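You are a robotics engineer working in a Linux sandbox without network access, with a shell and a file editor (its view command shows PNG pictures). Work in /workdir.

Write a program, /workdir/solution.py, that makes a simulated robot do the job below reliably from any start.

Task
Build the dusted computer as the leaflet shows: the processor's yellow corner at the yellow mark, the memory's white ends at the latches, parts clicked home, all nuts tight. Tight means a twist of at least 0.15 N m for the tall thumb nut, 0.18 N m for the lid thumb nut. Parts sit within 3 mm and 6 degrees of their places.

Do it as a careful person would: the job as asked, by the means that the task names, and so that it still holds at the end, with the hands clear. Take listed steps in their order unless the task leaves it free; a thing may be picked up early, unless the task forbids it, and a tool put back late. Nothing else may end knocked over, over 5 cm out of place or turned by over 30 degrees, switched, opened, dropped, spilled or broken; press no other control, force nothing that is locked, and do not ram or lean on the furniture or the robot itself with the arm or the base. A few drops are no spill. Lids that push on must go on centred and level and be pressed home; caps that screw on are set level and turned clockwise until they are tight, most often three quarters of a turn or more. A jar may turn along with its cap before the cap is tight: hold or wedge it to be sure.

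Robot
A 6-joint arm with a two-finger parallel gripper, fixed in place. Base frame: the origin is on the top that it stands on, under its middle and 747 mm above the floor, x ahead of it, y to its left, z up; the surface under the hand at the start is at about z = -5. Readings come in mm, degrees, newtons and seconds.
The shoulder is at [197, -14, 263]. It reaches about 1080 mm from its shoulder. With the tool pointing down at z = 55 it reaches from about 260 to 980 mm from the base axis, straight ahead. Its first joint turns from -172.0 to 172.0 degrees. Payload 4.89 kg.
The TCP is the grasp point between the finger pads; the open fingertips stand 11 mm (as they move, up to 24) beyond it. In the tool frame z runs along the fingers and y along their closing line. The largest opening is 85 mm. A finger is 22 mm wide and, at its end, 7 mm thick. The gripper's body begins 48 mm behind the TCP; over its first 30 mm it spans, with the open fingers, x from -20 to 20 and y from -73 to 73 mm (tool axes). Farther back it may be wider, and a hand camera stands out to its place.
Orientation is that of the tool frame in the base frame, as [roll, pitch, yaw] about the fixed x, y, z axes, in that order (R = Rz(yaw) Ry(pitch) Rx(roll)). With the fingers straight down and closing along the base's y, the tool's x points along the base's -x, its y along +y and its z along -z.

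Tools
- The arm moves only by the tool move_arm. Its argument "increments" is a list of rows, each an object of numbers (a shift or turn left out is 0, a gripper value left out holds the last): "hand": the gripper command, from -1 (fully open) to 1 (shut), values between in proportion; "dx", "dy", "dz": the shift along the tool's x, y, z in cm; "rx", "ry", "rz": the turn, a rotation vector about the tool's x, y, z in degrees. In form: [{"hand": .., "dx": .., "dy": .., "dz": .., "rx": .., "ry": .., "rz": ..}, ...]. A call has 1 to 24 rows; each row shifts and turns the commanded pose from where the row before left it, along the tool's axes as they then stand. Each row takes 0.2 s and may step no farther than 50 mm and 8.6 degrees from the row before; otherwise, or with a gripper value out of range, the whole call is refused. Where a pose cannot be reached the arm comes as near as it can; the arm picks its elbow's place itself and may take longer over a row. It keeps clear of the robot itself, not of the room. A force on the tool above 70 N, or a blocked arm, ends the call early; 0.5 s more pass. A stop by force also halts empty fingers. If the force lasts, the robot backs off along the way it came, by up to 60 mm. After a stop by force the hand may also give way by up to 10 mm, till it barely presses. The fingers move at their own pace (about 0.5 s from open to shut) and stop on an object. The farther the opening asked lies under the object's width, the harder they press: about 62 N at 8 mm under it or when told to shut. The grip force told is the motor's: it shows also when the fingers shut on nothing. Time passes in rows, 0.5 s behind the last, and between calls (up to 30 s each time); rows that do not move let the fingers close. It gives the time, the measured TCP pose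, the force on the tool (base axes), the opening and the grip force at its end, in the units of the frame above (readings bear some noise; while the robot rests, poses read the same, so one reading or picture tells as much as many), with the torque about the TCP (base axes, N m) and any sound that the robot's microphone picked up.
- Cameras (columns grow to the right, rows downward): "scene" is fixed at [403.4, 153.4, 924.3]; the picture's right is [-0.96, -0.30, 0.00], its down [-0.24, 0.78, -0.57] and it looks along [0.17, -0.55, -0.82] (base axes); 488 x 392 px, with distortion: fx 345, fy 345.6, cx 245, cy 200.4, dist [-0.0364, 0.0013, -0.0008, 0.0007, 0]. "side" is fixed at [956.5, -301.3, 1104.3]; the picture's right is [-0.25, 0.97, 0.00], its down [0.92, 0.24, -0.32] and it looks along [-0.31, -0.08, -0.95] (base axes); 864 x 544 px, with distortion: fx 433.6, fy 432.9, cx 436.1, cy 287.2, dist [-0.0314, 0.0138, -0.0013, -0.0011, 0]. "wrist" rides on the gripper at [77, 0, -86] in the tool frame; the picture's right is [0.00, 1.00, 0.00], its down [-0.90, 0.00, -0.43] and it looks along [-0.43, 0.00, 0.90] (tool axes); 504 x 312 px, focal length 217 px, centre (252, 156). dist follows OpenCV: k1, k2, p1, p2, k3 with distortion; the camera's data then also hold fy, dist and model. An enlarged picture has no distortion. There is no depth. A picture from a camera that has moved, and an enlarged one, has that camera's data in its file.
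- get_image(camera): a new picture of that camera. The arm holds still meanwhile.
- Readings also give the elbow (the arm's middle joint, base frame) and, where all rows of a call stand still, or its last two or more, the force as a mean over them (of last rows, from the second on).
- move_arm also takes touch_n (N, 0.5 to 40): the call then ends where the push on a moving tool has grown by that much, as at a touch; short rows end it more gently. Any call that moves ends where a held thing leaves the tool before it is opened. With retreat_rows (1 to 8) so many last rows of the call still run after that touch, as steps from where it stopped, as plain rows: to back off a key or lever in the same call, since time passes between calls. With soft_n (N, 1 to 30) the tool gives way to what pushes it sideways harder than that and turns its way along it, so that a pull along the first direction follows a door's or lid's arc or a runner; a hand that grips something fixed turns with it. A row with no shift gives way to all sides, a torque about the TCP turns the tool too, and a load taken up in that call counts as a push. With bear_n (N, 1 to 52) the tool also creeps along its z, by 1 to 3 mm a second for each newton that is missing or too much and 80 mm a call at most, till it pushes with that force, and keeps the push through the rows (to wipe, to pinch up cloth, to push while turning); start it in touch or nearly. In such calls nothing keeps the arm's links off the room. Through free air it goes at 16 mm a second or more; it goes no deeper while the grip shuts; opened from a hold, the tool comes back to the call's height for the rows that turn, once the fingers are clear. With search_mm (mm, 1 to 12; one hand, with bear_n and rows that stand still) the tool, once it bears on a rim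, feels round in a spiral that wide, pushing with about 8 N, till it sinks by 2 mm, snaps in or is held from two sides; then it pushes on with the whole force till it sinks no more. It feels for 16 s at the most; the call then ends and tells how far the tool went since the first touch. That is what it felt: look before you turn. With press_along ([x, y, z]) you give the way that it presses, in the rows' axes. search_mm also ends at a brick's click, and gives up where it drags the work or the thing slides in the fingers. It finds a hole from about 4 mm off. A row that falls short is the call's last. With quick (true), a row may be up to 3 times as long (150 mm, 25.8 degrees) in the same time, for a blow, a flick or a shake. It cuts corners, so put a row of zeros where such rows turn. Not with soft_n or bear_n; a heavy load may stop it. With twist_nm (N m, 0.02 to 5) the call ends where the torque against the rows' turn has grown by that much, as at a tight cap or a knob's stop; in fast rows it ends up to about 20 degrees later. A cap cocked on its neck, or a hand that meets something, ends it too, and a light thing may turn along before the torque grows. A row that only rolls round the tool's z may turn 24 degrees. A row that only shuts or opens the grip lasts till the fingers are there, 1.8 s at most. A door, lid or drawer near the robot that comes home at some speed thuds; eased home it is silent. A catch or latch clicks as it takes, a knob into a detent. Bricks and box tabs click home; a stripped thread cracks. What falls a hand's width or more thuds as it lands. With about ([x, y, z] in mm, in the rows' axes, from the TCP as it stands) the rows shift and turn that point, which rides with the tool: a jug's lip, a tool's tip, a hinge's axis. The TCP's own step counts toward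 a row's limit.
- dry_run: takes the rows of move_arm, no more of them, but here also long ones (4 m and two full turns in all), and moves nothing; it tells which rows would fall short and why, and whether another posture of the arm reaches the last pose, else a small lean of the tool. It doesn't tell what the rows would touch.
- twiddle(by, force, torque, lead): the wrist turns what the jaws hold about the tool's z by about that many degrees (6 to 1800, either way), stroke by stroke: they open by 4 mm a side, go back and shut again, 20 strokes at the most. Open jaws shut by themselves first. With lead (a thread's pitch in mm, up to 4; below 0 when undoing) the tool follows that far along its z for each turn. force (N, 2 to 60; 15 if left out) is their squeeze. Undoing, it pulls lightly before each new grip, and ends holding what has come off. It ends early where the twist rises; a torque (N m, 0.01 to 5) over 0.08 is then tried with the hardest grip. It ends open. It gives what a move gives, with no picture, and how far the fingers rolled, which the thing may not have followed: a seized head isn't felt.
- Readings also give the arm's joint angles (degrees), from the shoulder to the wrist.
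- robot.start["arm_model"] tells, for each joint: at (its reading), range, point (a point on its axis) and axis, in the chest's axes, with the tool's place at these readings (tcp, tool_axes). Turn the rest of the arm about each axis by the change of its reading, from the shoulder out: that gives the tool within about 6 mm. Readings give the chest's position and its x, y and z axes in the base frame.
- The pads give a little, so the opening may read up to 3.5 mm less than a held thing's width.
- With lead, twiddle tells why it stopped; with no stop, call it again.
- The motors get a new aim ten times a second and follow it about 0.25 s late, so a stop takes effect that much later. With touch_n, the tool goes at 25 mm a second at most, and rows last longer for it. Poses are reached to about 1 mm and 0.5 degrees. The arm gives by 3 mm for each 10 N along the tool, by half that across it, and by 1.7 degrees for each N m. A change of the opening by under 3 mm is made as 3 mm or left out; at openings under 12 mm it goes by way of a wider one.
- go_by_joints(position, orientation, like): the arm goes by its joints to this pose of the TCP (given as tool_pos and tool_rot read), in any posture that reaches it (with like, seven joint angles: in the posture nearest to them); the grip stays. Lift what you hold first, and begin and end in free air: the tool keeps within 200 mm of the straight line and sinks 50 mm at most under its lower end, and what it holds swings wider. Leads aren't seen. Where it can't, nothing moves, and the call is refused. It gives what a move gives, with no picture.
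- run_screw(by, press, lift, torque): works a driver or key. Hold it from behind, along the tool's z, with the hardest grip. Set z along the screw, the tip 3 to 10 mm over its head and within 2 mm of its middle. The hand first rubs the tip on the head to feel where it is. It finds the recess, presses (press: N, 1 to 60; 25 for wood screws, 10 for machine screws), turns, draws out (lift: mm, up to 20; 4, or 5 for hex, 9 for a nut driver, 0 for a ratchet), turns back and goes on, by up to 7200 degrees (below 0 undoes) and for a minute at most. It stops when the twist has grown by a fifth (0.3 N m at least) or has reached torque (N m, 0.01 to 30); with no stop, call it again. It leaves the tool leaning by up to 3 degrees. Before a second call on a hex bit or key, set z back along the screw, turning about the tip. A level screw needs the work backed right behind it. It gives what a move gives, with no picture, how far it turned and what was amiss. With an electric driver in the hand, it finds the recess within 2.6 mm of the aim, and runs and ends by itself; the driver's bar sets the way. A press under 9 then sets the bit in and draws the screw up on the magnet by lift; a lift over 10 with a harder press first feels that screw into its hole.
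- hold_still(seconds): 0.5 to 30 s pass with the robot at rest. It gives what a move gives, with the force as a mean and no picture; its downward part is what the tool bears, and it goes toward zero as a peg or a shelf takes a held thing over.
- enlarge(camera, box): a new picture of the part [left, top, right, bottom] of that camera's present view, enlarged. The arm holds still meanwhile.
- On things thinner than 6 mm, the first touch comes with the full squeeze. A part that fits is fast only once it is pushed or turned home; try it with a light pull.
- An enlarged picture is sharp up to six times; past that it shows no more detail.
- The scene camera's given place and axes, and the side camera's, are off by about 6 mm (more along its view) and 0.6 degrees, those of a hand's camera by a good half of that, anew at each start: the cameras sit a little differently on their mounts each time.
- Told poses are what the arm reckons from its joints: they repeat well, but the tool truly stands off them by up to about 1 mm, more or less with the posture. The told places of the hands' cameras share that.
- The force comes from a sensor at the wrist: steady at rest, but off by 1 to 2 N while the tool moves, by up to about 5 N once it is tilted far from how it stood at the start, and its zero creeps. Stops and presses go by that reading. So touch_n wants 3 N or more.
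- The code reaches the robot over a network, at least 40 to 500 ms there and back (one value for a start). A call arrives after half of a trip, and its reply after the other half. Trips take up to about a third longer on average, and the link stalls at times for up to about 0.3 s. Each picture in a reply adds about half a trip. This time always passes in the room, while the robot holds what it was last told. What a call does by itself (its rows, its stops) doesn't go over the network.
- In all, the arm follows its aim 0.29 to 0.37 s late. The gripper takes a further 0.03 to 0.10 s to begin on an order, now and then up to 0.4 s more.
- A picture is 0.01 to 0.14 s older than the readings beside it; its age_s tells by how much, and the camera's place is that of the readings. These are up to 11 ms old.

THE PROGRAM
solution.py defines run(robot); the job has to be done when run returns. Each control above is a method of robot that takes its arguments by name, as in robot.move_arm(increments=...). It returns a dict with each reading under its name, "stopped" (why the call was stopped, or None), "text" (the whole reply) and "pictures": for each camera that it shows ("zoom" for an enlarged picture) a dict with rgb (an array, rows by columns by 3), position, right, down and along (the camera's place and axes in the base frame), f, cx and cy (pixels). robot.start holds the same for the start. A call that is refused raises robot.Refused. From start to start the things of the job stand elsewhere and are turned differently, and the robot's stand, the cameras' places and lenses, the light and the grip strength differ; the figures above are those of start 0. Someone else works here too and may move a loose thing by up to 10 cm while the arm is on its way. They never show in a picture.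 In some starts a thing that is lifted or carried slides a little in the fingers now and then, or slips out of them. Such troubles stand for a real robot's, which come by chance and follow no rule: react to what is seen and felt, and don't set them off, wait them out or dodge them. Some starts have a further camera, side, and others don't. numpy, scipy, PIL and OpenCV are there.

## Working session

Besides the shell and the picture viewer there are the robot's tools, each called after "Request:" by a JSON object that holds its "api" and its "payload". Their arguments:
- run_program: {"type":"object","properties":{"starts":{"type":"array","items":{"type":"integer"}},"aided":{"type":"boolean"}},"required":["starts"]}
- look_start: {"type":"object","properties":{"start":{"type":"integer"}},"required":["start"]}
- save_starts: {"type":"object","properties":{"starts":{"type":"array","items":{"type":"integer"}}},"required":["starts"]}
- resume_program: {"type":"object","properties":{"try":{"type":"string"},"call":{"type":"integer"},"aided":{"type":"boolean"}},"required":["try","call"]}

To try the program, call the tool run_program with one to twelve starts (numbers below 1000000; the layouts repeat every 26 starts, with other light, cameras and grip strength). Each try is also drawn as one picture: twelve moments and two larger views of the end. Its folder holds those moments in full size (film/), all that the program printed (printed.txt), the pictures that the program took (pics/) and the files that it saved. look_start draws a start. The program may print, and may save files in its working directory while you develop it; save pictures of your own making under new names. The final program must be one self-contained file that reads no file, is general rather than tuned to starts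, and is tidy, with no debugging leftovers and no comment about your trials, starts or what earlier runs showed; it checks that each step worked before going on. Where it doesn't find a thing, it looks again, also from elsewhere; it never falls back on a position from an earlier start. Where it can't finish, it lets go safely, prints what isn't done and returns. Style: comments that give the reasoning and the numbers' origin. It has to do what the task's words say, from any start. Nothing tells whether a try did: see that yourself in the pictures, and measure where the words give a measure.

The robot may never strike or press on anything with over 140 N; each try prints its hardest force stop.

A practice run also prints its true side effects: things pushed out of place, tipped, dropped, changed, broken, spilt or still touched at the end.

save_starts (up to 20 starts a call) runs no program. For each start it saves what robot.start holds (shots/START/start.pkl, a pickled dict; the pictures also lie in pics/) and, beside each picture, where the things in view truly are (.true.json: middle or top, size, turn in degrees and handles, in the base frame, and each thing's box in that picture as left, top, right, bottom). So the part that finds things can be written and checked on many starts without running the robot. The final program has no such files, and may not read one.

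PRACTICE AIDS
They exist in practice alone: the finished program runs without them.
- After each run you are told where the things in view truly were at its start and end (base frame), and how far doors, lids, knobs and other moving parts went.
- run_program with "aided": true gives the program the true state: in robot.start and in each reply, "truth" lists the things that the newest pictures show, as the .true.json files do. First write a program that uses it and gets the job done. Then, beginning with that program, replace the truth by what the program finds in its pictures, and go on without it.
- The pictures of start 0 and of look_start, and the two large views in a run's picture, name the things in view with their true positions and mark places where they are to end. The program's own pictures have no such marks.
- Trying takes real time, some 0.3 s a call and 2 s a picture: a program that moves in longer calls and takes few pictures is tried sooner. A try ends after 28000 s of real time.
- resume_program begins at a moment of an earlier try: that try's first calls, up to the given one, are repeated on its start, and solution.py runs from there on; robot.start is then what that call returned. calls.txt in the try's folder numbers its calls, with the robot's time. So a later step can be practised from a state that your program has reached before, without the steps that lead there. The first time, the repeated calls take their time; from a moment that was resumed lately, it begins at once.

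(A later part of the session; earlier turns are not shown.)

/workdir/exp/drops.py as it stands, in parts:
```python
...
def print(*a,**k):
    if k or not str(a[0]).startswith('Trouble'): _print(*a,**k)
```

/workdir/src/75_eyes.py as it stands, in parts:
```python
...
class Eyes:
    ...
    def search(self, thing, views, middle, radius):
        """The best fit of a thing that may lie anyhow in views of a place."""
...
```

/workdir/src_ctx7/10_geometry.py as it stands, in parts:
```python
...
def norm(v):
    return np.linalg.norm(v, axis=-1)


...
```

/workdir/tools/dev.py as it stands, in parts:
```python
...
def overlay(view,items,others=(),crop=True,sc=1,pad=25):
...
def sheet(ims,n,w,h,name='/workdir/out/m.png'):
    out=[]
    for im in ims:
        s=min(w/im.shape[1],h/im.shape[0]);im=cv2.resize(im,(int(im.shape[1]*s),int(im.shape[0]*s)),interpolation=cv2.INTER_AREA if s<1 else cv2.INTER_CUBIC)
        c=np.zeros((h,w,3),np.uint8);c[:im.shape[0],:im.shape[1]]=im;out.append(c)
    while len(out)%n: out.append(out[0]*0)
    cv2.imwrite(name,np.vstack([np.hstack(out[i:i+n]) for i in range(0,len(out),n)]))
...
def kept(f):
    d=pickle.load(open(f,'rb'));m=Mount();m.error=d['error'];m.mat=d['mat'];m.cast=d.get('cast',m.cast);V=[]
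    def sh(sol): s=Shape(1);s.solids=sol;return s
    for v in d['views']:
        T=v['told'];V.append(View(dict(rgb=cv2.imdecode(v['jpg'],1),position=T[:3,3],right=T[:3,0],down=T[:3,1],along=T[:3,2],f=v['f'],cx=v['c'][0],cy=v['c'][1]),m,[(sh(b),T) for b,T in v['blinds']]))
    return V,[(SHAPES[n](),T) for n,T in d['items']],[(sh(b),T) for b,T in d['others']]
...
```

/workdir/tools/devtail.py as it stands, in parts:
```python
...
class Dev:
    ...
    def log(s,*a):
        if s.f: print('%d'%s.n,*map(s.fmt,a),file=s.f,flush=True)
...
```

View /workdir/out/m.png

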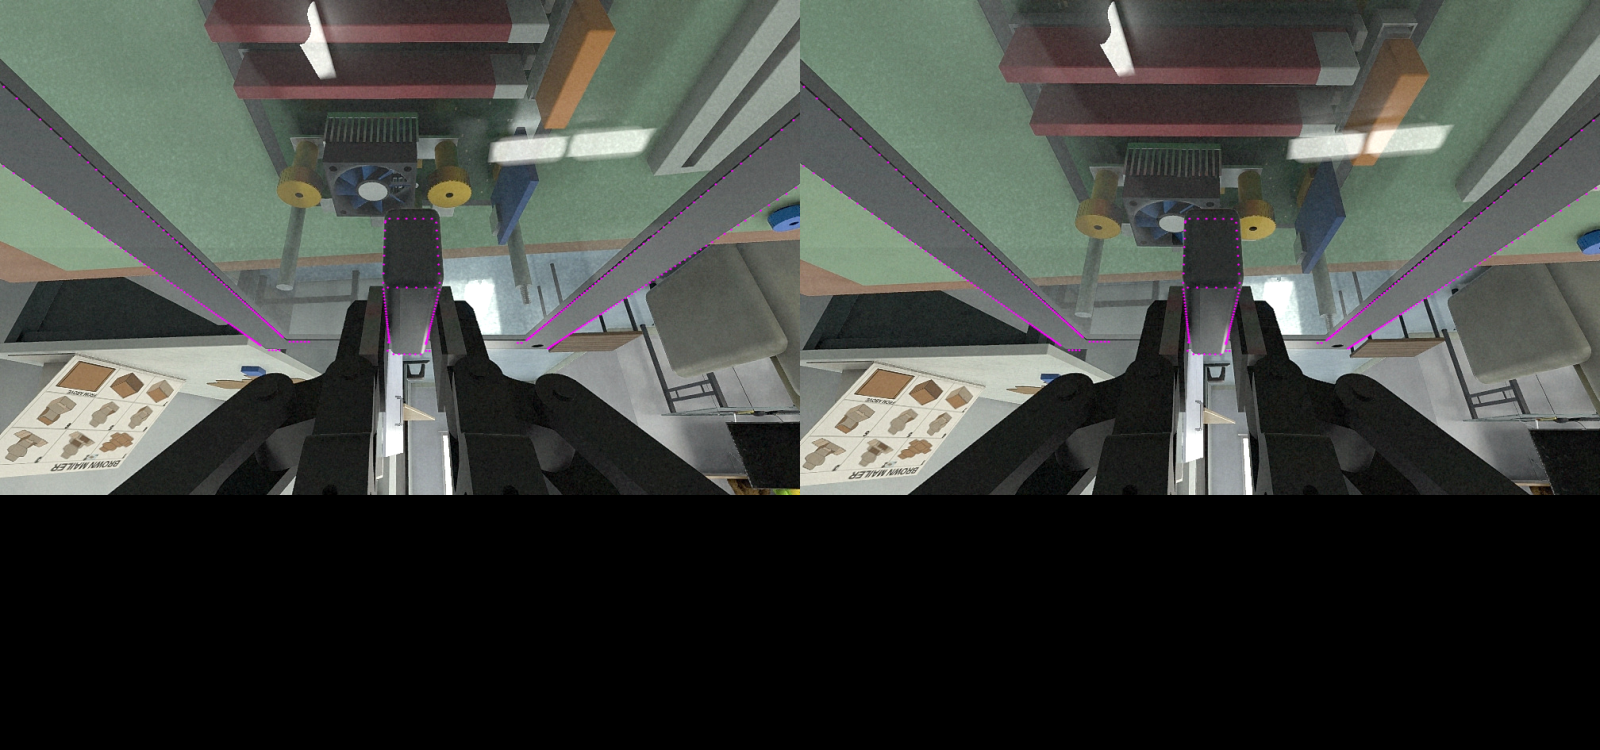

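```bash
cd /workdir && cat > tools/slides2.py <<'E'
import re,glob,sys,numpy as np
np.set_printoptions(precision=1,suppress=True)
def triples(pats):
  for f in sorted(sum((glob.glob(f'/workdir/runs/{p}*/log.txt') for p in pats),[])):
    L=open(f).read().split('\n');k=0
    for i,l in enumerate(L):
        if ' way ' in l: k=0
        m=re.match(r'(\d+) in hand (\d)',l)
        if m:
            R=[re.match(r'(\d+) refit (.*?) <.*sup ([\d.]+) (\d+) merit (\S+) err \[(.*?)\] by \[(.*)\]',x) for x in L[i-3:i]]
            fr=re.search(r'err \[(.*?)\]',L[i+1]) if L[i+1].startswith(m[1]+' ') else None
            if all(R): yield f,int(m[1]),R[0][2],k,int(m[2]),[float(r[3]) for r in R],[np.array(r[6].split(),float)-(np.array(fr[1].split(),float) if fr else 0) for r in R],[np.array(r[7].split(),float) for r in R],bool(fr)
            k+=1
if __name__=='__main__':
  n=0
  for f,c,name,k,ch,sup,err,by,fr in triples(sys.argv[1:]):
    e=[np.linalg.norm(x*(1,1,.5)) for x in err];n+=1
    if k<2 and max(e)<30 and (ch or e[0]>min(e)+.7): print(f[14:-8].replace('start',''),c,name[:8],k,'ch',ch,*sup,err[0],'->',err[1],err[2],by[2][[0,2,4]])
  print(n)
E
python3 tools/slides2.py 028 032 036
```

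```text
028_34 537 memory s 0 ch 1 0.61 0.88 0.91 [ 1.6  0.4 -0.1] -> [-0.5  0.1 -1.2] [0.6 0.3 0.1] [-1.2 -0.2  0.9]
028_46 609 network  1 ch 2 0.95 0.95 0.96 [0.4 0.1 0.2] -> [ 0.5 -0.4  1.5] [ 0.4 -0.2  0.7] [ 0.2 -0.5  0.6]
028_46 721 power mo 0 ch 1 0.72 0.85 0.87 [ 0.2 -0.8 -0.5] -> [ 0.3 -0.8 -0.6] [-0.1 -0.5  1.6] [ 1.  -1.8 -1.6]
028_46 794 drive 0 ch 1 0.82 0.88 0.87 [-0.2  1.  -1.4] -> [-0.5  1.  -0.5] [-0.5  1.  -0.5] [ 1.4 -0.8 -0.5]
028_46 799 drive 1 ch 1 0.87 0.91 0.95 [-0.5  0.9 -0.4] -> [-0.2  0.9 -0.4] [-1.   0.9  0.5] [-0.1 -0.8  1.4]
028_46 837 lid 0 ch 0 0.64 0.75 0.78 [ 0.7 -1.1 -1. ] -> [ 0.3 -1.4 -0.8] [ 0.2 -0.4 -0.8] [ 0.1 -0.4  0.1]
028_52 623 memory s 1 ch 1 0.9 0.91 0.92 [ 0.3 -0.   0.7] -> [ 0.5 -0.   2.8] [ 0.4 -0.   2.5] [ 0.2 -1.8 -0.8]
028_52 764 power mo 0 ch 2 0.79 0.76 0.95 [ 0.4  0.7 -0.6] -> [ 1.   0.9 -0.8] [ 2.   1.6 -1.2] [-1.   1.6  3.2]
032_114 366 heat sin 0 ch 1 0.52 0.91 0.92 [ 0.8 -0.2  2.8] -> [ 0.3 -0.1  0.1] [ 0.3 -0.1  0.1] [-0.3  2.5  2.1]
032_114 1568 memory s 0 ch 0 0.72 0.91 0.93 [0.7 4.3 4.2] -> [1.  3.3 3.8] [1.1 3.3 3.8] [-0.2  1.1 -0.3]
032_114 1726 memory s 0 ch 1 0.68 0.93 0.93 [-1.6  0.4 -2.7] -> [ 0.6  0.1 -0.4] [ 0.6  0.1 -0.4] [-1.6 -2.2  0.2]
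032_116 667 network  1 ch 1 0.94 0.98 0.98 [-0.8  0.9  0.3] -> [-1.1  1.   1.4] [-1.1  1.   1.4] [ 0.3 -1.1  0.4]
032_116 798 power mo 1 ch 0 0.85 0.77 0.74 [ 0.1  1.1 -1.5] -> [-0.  -0.3  0.5] [-0.1 -0.5  0.7] [ 1.8 -2.1 -1.1]
032_120 339 heat sin 0 ch 1 0.46 0.93 0.93 [0.6 0.6 5.1] -> [ 0.1 -0.4 -0.5] [ 0.1 -0.4 -0.5] [-3.7  5.1  2.1]
032_122 640 network  1 ch 1 0.97 1.0 1.0 [-1.  -0.1 -0.1] -> [-1.4 -0.1  0.9] [-1.4 -0.1  1. ] [ 0.6 -1.1  0.3]
032_125 726 power mo 0 ch 0 0.84 0.8 0.91 [ 1.3  0.5 -0.3] -> [0.3 0.2 1. ] [-0.7  0.   2.5] [ 1.8 -2.8 -1.4]
032_126 567 memory s 0 ch 1 0.57 0.91 0.92 [0.5 2.1 0.7] -> [ 0.7  0.5 -0.3] [ 0.7  0.5 -0.3] [-1.3  1.   0.1]
032_126 609 memory s 0 ch 1 0.8 0.89 0.89 [0.8 0.1 0.4] -> [ 0.8  0.  -0.2] [ 0.8  0.  -0.2] [-0.1  0.6  0.3]
032_127 394 heat sin 0 ch 1 0.54 0.76 0.75 [-0.3  1.1  4.5] -> [ 0.6  0.5 -0.4] [ 0.6  0.5 -0.4] [-3.2  4.5  1.4]
032_127 970 power mo 0 ch 2 0.56 0.71 0.86 [-1.  -0.1  0.2] -> [ 2.6  2.3 -1. ] [ 0.3  0.9 -0.2] [-0.5  1.6 -5. ]
032_127 1136 lid 1 ch 0 0.69 0.77 0.77 [ 0.1 -1.1 -0.4] -> [ 0.1  0.  -0.4] [ 0.1  0.  -0.4] [ 0.4 -0.3  0.2]
032_129 611 fan 0 ch 3 0.3 0.35 0.43 [ 0.9 -2.6  0.5] -> [ 0.3 -2.5 -2.5] [ 1.  -0.5 -5.7] [-2.8  6.1  1.3]
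032_129 682 memory s 0 ch 1 0.5 0.77 0.77 [-1.5 -0.4  1. ] -> [-0.1 -0.4  0.1] [-0.1 -0.4  0.1] [-1.8  0.9 -0. ]
032_129 772 memory s 0 ch 1 0.78 0.83 0.83 [-0.3  0.3  0.7] -> [-0.2  0.3  0.1] [-0.2  0.3  0.1] [-0.4  0.6  0.3]
032_129 869 power mo 0 ch 1 0.75 0.85 0.86 [-0.7  0.9 -1.5] -> [-0.2  0.6  0.8] [-0.2  0.6  0.8] [ 0.8 -1.7 -0.3]
032_129 971 lid 0 ch 0 0.74 0.87 0.87 [-0.5  2.  -0.1] -> [-0.4  1.1  0. ] [-0.4  1.1  0. ] [ 1.1 -0.4  0.2]
032_129 1063 lid nut 0 ch 0 0.75 0.94 0.94 [-0.8  0.4  1.5] -> [-0.   0.3  0.2] [-0.   0.3  0.2] [-0.6  1.3  0.1]
036_114 578 memory s 0 ch 1 0.9 0.92 0.92 [-0.   0.1  1.1] -> [0.2 0.1 0. ] [0.2 0.1 0.1] [-0.5  1.1  0.1]
036_114 824 lid 0 ch 1 0.14 0.82 0.84 [-1.5  1.   5.5] -> [-0.5  5.5  0.3] [-0.5  5.5  0.3] [-1.5  6.8 -0.4]
036_114 830 lid 1 ch 0 0.83 0.87 0.89 [0.3 5.2 0.2] -> [-0.1  2.4  0.2] [-0.4  0.6  0.2] [ 3.8 -2.7 -0.1]
036_117 711 memory s 1 ch 1 0.84 0.91 0.89 [-0.2 -1.3 -0.4] -> [-0.2  0.1  0.2] [-0.3  0.8  0.4] [ 0.8 -2.   0.2]
036_117 1352 power mo 0 ch 3 0.48 0.62 0.72 [-0.  -0.3 -0. ] -> [ 0.4  0.4 -0.8] [ 1.1  1.5 -2.2] [-1.8  1.9 -2.2]
036_117 1537 power mo 0 ch 1 0.11 0.84 0.81 [-0.8  0.2  3.8] -> [-0.3  0.5 -0.2] [-1.2 -0.   1.1] [ 1.1  2.7 -1.2]
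036_117 1673 lid 1 ch 0 0.63 0.72 0.71 [ 0.9 -3.5 -0.2] -> [ 0.8 -2.7 -0.1] [ 0.8 -2.6 -0.1] [ 0.2 -0.5  0.5]
036_120 796 memory s 0 ch 1 0.73 0.91 0.93 [ 0.7 -0.3  2.6] -> [ 0.8 -0.5 -0.5] [ 0.8 -0.5 -0.5] [-0.3  3.1 -0.1]
036_120 847 network  1 ch 1 0.97 1.0 1.0 [-0.9  0.9 -0.3] -> [-1.5  1.   1. ] [-1.1  0.9  0.6] [ 0.5 -0.9 -0.3]
036_120 914 power mo 0 ch 0 0.75 0.93 0.93 [-0.5 -1.2 -1.6] -> [-0.4 -0.7 -1. ] [-0.4 -0.5 -0.9] [ 0.2 -0.8  0.1]
036_123 658 memory s 0 ch 1 0.82 0.91 0.91 [-0.2 -0.5  1.1] -> [ 0.  -0.5 -0. ] [ 0.  -0.5 -0. ] [0.1 1.1 0.1]
036_123 916 drive 0 ch 1 0.68 0.83 0.83 [-1.3  0.3  4.4] -> [-0.6  0.1  0.2] [-0.7  0.1  0.2] [ 0.1  4.2 -0. ]
036_125 687 network  0 ch 1 0.97 0.98 1.0 [-0.7 -1.2 -0.3] -> [-0.8 -1.5  0.7] [-0.8 -1.5  0.7] [ 0.  -1.  -0.1]
036_129 625 fan 0 ch 3 0.3 0.34 0.43 [ 1.5 -2.   0.4] -> [ 0.9 -2.1 -2.5] [ 1.1 -0.5 -4.1] [-1.9  4.4  0.9]
036_129 744 memory s 0 ch 1 0.67 0.78 0.78 [ 0.  -0.2  0.3] -> [ 0.1 -0.2 -0.3] [ 0.1 -0.2 -0.3] [-0.2  0.6  0.1]
036_129 784 memory s 0 ch 1 0.76 0.89 0.89 [-0.6  0.2  0.7] -> [-0.5  0.2 -0. ] [-0.5  0.2 -0. ] [0.1 0.8 0.1]
606
```

```bash
cd /workdir && cat > /tmp/a.py <<'E'
exec(open('/workdir/tools/st.py').read())
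ims=[]
for r,n in ((129,625),(117,1673)):
    V,it,ot=kept(f'runs/036_start{r}/v{n:04d}_seat.pkl');ims.append(overlay(V[0],it[:1],[],crop=r==129,pad=150,sc=1.5))
sheet(ims,2,800,560)
E
python3 /tmp/a.py; awk '$1>=612 && $1<=660' runs/036_start129/log.txt | grep -v "move_ 3 t"| cut -c1-170 | head -36; awk '$1>=1660 && $1<=1720' runs/036_start117/log.txt | grep  "height\|refit"| cut -c1-170 | head -20
```

```text
612   . move_ 6 touch_n=5 t681 <-194.2 345.2 24.6|-179.8 -40.1 128.0> F [-0.60 -1.70 1.00] w 68.00 0.10
616   . move_ 1 t685 <-194.8 345.5 25.2|-179.9 -39.7 127.8> F [-0.80 -1.50 0.50] w 50.80 66.30
617   . move_ 5 touch_n=8 t687 <-213.5 369.6 24.4|0.1 0.0 127.9> F [-0.70 -2.00 0.10] w 50.80 65.60
618   . move_ 8 t690 <-168.3 210.1 70.3|0.0 -0.0 146.6> F [0.20 -0.40 0.10] w 50.80 66.40
625 refit fan <950.5 36.0 67.4|0.1 0.0 59.9> sup 0.30 394 merit 0.23 err [1.48 -2.04 0.39] by [0.40 0.54 0.00 -0.00 0.00 0.05]
625 refit fan <949.9 35.9 64.5|-0.0 -0.1 60.1> sup 0.34 408 merit 0.27 err [0.91 -2.13 -2.52] by [-1.78 0.13 2.03 0.00 0.11 -0.17]
625 refit fan <950.1 37.6 62.9|0.2 -0.9 59.8> sup 0.43 399 merit 0.41 err [1.11 -0.51 -4.07] by [-1.85 -0.58 4.36 -0.00 0.93 0.18]
625 in hand 3
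626   . move_ 13 touch_n=4 t697 <-168.5 210.0 6.4|0.0 -0.0 146.6> F [-0.70 -1.20 -0.30] w 50.80 65.70
627   . move_ 10 touch_n=3.50 t699 <-167.7 209.6 0.4|0.0 -0.0 146.6> F [-0.50 -0.80 0.90] w 50.80 65.40 stopped in row 9: the force on the tool changed by as much as was 
627 height 0 0.08
628   . move_ 1 t700 <-142.5 193.0 25.5|-180.0 -39.7 146.6> F [-0.10 -0.80 0.30] w 68.00 0.00
629   . move_ 7 touch_n=5 t703 <-143.3 193.3 75.2|-180.0 -39.7 146.6> F [-0.40 -0.90 -0.50] w 68.40 0.10
630   . move_ 1 t704 <-143.3 193.3 75.3|-180.0 -39.7 146.6> F [-0.10 -0.70 -0.50] w 85.30 0.10
630 ===== fan real 654
630 way 2.53 <-0.0 -0.0 24.1|180.0 0.0 180.0> <0.0 0.0 24.1|0.0 0.0 90.0>
631   . move_ 24 t710 <-169.6 194.4 194.8|179.7 1.6 -41.0> F [0.70 -0.40 -0.30] w 85.30 0.00
632   . move_ 4 t712 <-167.6 209.4 94.9|179.9 0.1 -33.4> F [0.30 -0.10 -0.40] w 85.30 0.10
635 refit fan <948.4 37.8 -3.2|-0.0 0.0 65.7> sup 0.88 430 merit 0.88 err [-0.60 0.80 -1.21] by [1.44 2.05 -0.56 -0.00 0.01 5.79]
636   . move_ 1 t714 <-167.5 209.4 94.7|180.0 0.1 -33.5> F [-0.10 -0.30 -0.30] w 62.30 0.00
637   . move_ 5 touch_n=6 t717 <-170.1 209.1 45.8|179.8 0.1 -27.6> F [0.40 -0.30 0.70] w 61.90 0.10
640 refit fan <948.4 37.7 -3.0|-0.0 0.0 65.7> sup 0.89 860 merit 0.89 err [-0.62 0.65 -1.00] by [-0.14 -0.05 0.21 -0.00 -0.01 0.02]
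641   . move_ 6 touch_n=5 t721 <-169.9 209.0 24.7|-179.7 -0.1 -27.6> F [0.10 -0.10 -0.10] w 61.90 0.00
643   . move_ 1 t723 <-169.9 209.0 25.0|-179.6 -0.1 -27.6> F [0.60 -0.60 0.20] w 50.00 66.90
644   . move_ 5 touch_n=8 t725 <-169.5 208.7 24.5|-0.4 -0.0 152.4> F [0.30 -0.20 -0.50] w 50.00 66.50
645   . move_ 12 t728 <-39.6 18.0 96.1|0.1 0.0 89.9> F [0.00 0.10 -0.00] w 50.00 66.20
652 refit fan <765.2 -103.0 92.3|0.1 -0.0 3.2> sup 0.76 390 merit 0.75 err [-0.76 0.02 -0.72] by [0.21 0.17 0.01 0.00 -0.01 0.02]
652 refit fan <765.6 -102.9 92.1|0.1 -0.7 3.1> sup 0.79 389 merit 0.79 err [-0.50 0.04 -0.91] by [-0.03 0.18 0.20 -0.00 -0.69 0.12]
652 refit fan <765.6 -102.9 92.1|0.1 -0.7 3.1> sup 0.78 389 merit 0.78 err [-0.50 0.03 -0.91] by [-0.03 0.18 0.20 -0.00 -0.69 0.12]
652 in hand 0
652 refit heat sink <766.0 -102.4 22.8|0.2 0.2 -87.3> sup 0.74 186 merit 0.74 err [-1.06 0.52 -0.20] by [-0.42 0.01 0.01 0.00 0.00 -0.63]
653   . move_ 8 touch_n=4 t734 <-40.2 18.1 60.4|0.1 -0.0 89.5> F [0.20 -0.40 -0.20] w 50.00 66.50
660 refit fan <765.7 -102.7 57.2|0.1 -0.0 2.7> sup 0.86 390 merit 0.86 err [-0.26 0.30 -0.79] by [-0.04 0.01 -0.01 -0.00 -0.03 0.05]
660 refit fan <765.8 -102.7 57.2|0.1 -0.3 2.6> sup 0.87 390 merit 0.87 err [-0.20 0.30 -0.81] by [-0.09 0.01 -0.00 -0.01 -0.30 0.12]
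660 refit fan <765.8 -102.7 57.2|0.1 -0.3 2.6> sup 0.87 389 merit 0.87 err [-0.20 0.30 -0.80] by [-0.09 0.01 -0.01 -0.01 -0.30 0.11]
660 in hand 0
1667 refit lid <700.5 -132.2 125.1|0.0 0.0 -87.1> sup 0.63 350 merit 0.63 err [-0.53 -2.22 -0.95] by [-1.17 -0.05 -0.01 -0.01 0.00 -0.09]
1667 refit lid <700.5 -131.8 125.4|-0.1 0.4 -86.9> sup 0.72 348 merit 0.72 err [-0.45 -1.89 -0.63] by [-1.02 0.06 -0.42 -0.01 0.42 -0.30]
1667 refit lid <700.4 -131.8 125.3|-0.0 0.4 -86.9> sup 0.73 350 merit 0.73 err [-0.56 -1.94 -0.66] by [-1.05 -0.06 -0.37 -0.02 0.43 -0.26]
1667 refit frame <698.8 -132.3 -8.5|0.0 0.0 93.2> sup 0.73 769 merit 0.46 err [-1.17 0.75 -0.49] by [-0.19 2.06 0.15 0.01 -0.00 0.08]
1673 refit lid <699.0 -131.9 100.3|-0.2 0.1 -86.3> sup 0.63 342 merit 0.63 err [0.08 -2.94 -0.73] by [-0.49 0.31 0.00 0.00 0.04 -0.37]
1673 refit lid <699.0 -131.0 100.5|-0.1 0.5 -86.3> sup 0.72 343 merit 0.72 err [0.03 -2.16 -0.54] by [0.14 0.31 -0.49 0.01 0.43 -0.31]
1673 refit lid <699.0 -131.0 100.5|-0.1 0.5 -86.3> sup 0.71 342 merit 0.71 err [0.03 -2.12 -0.53] by [0.17 0.30 -0.52 0.01 0.45 -0.29]
1673 refit frame <699.2 -132.5 -8.5|0.0 0.0 93.2> sup 0.72 617 merit 0.35 err [-0.80 0.51 -0.48] by [-0.26 -0.36 0.00 0.01 0.00 -0.01]
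1682 height 0 13.53
1688 refit lid <699.7 -132.6 100.2|-0.6 0.0 -86.3> sup 0.66 342 merit 0.66 err [0.89 -3.59 -0.82] by [-0.01 0.34 -0.00 0.01 0.01 -0.24]
1688 refit lid <699.5 -131.8 100.4|-0.5 0.3 -86.4> sup 0.76 344 merit 0.76 err [0.65 -2.83 -0.62] by [0.60 0.14 -0.51 0.01 0.33 -0.11]
1688 refit lid <699.4 -131.8 100.4|-0.5 0.3 -86.5> sup 0.73 343 merit 0.73 err [0.56 -2.84 -0.65] by [0.61 0.05 -0.48 0.01 0.36 -0.06]
1688 refit frame <699.2 -132.7 -8.4|0.0 0.0 93.2> sup 0.69 623 merit 0.37 err [-0.75 0.36 -0.40] by [-0.16 -0.04 0.08 0.01 0.00 -0.03]
1691 height 1 13.25
1697 refit lid <698.7 -132.1 100.3|-0.2 0.0 -86.6> sup 0.63 342 merit 0.63 err [0.72 -3.12 -0.67] by [-0.08 0.24 -0.00 0.02 0.00 -0.18]
1697 refit lid <697.9 -129.1 100.4|-0.1 0.3 -86.7> sup 0.75 341 merit 0.75 err [-0.06 -0.21 -0.62] by [2.57 -0.40 -1.28 -0.01 0.23 -0.02]
1697 refit lid <698.1 -131.3 100.5|-0.1 0.4 -86.8> sup 0.75 343 merit 0.75 err [0.17 -2.38 -0.50] by [0.54 -0.27 -0.47 0.02 0.36 0.12]
1697 refit frame <699.0 -132.3 -8.5|0.0 0.0 93.2> sup 0.69 625 merit 0.39 err [-0.94 0.76 -0.46] by [0.41 0.17 -0.06 0.01 0.00 0.01]
1704 height 2 -0.18
1712 refit lid <698.8 -133.3 81.1|-0.5 0.2 -87.0> sup 0.80 537 merit 0.80 err [-0.12 0.67 -0.87] by [1.05 -0.37 -0.40 -0.42 0.18 -0.19]
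```

View /workdir/out/m.png

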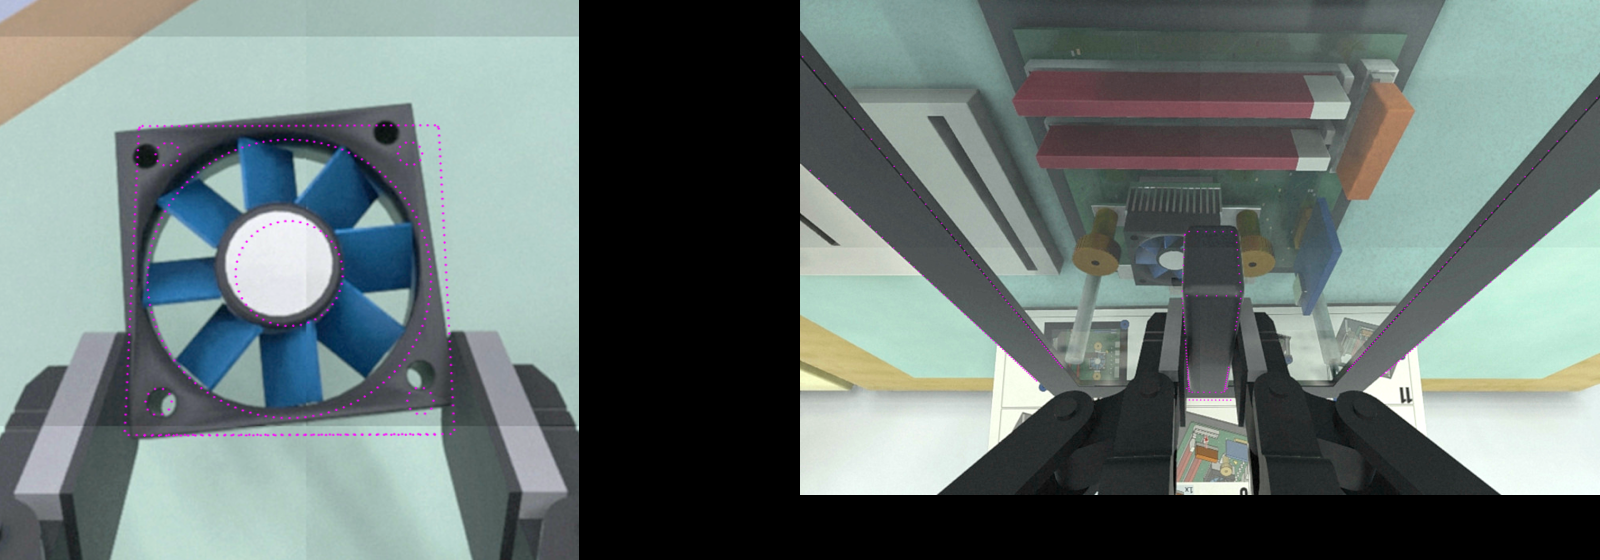

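```bash
cd /workdir && wc -l src/*.py && ls runs | tail -20
```

```text
    16 src/00_head.py
    82 src/10_geometry.py
   123 src/20_shape.py
   301 src/30_vision.py
   143 src/35_search.py
    62 src/40_kinematics.py
   272 src/50_things.py
   268 src/55_kit.py
   170 src/60_arm.py
   272 src/70_bench.py
   325 src/75_eyes.py
   353 src/80_builder.py
  2387 total
032_start116
032_start117
032_start118
032_start119
032_start120
032_start122
032_start123
032_start125
032_start126
032_start127
032_start129
033_start120
034_start120
035_start120
036_start114
036_start117
036_start120
036_start123
036_start125
036_start129
```

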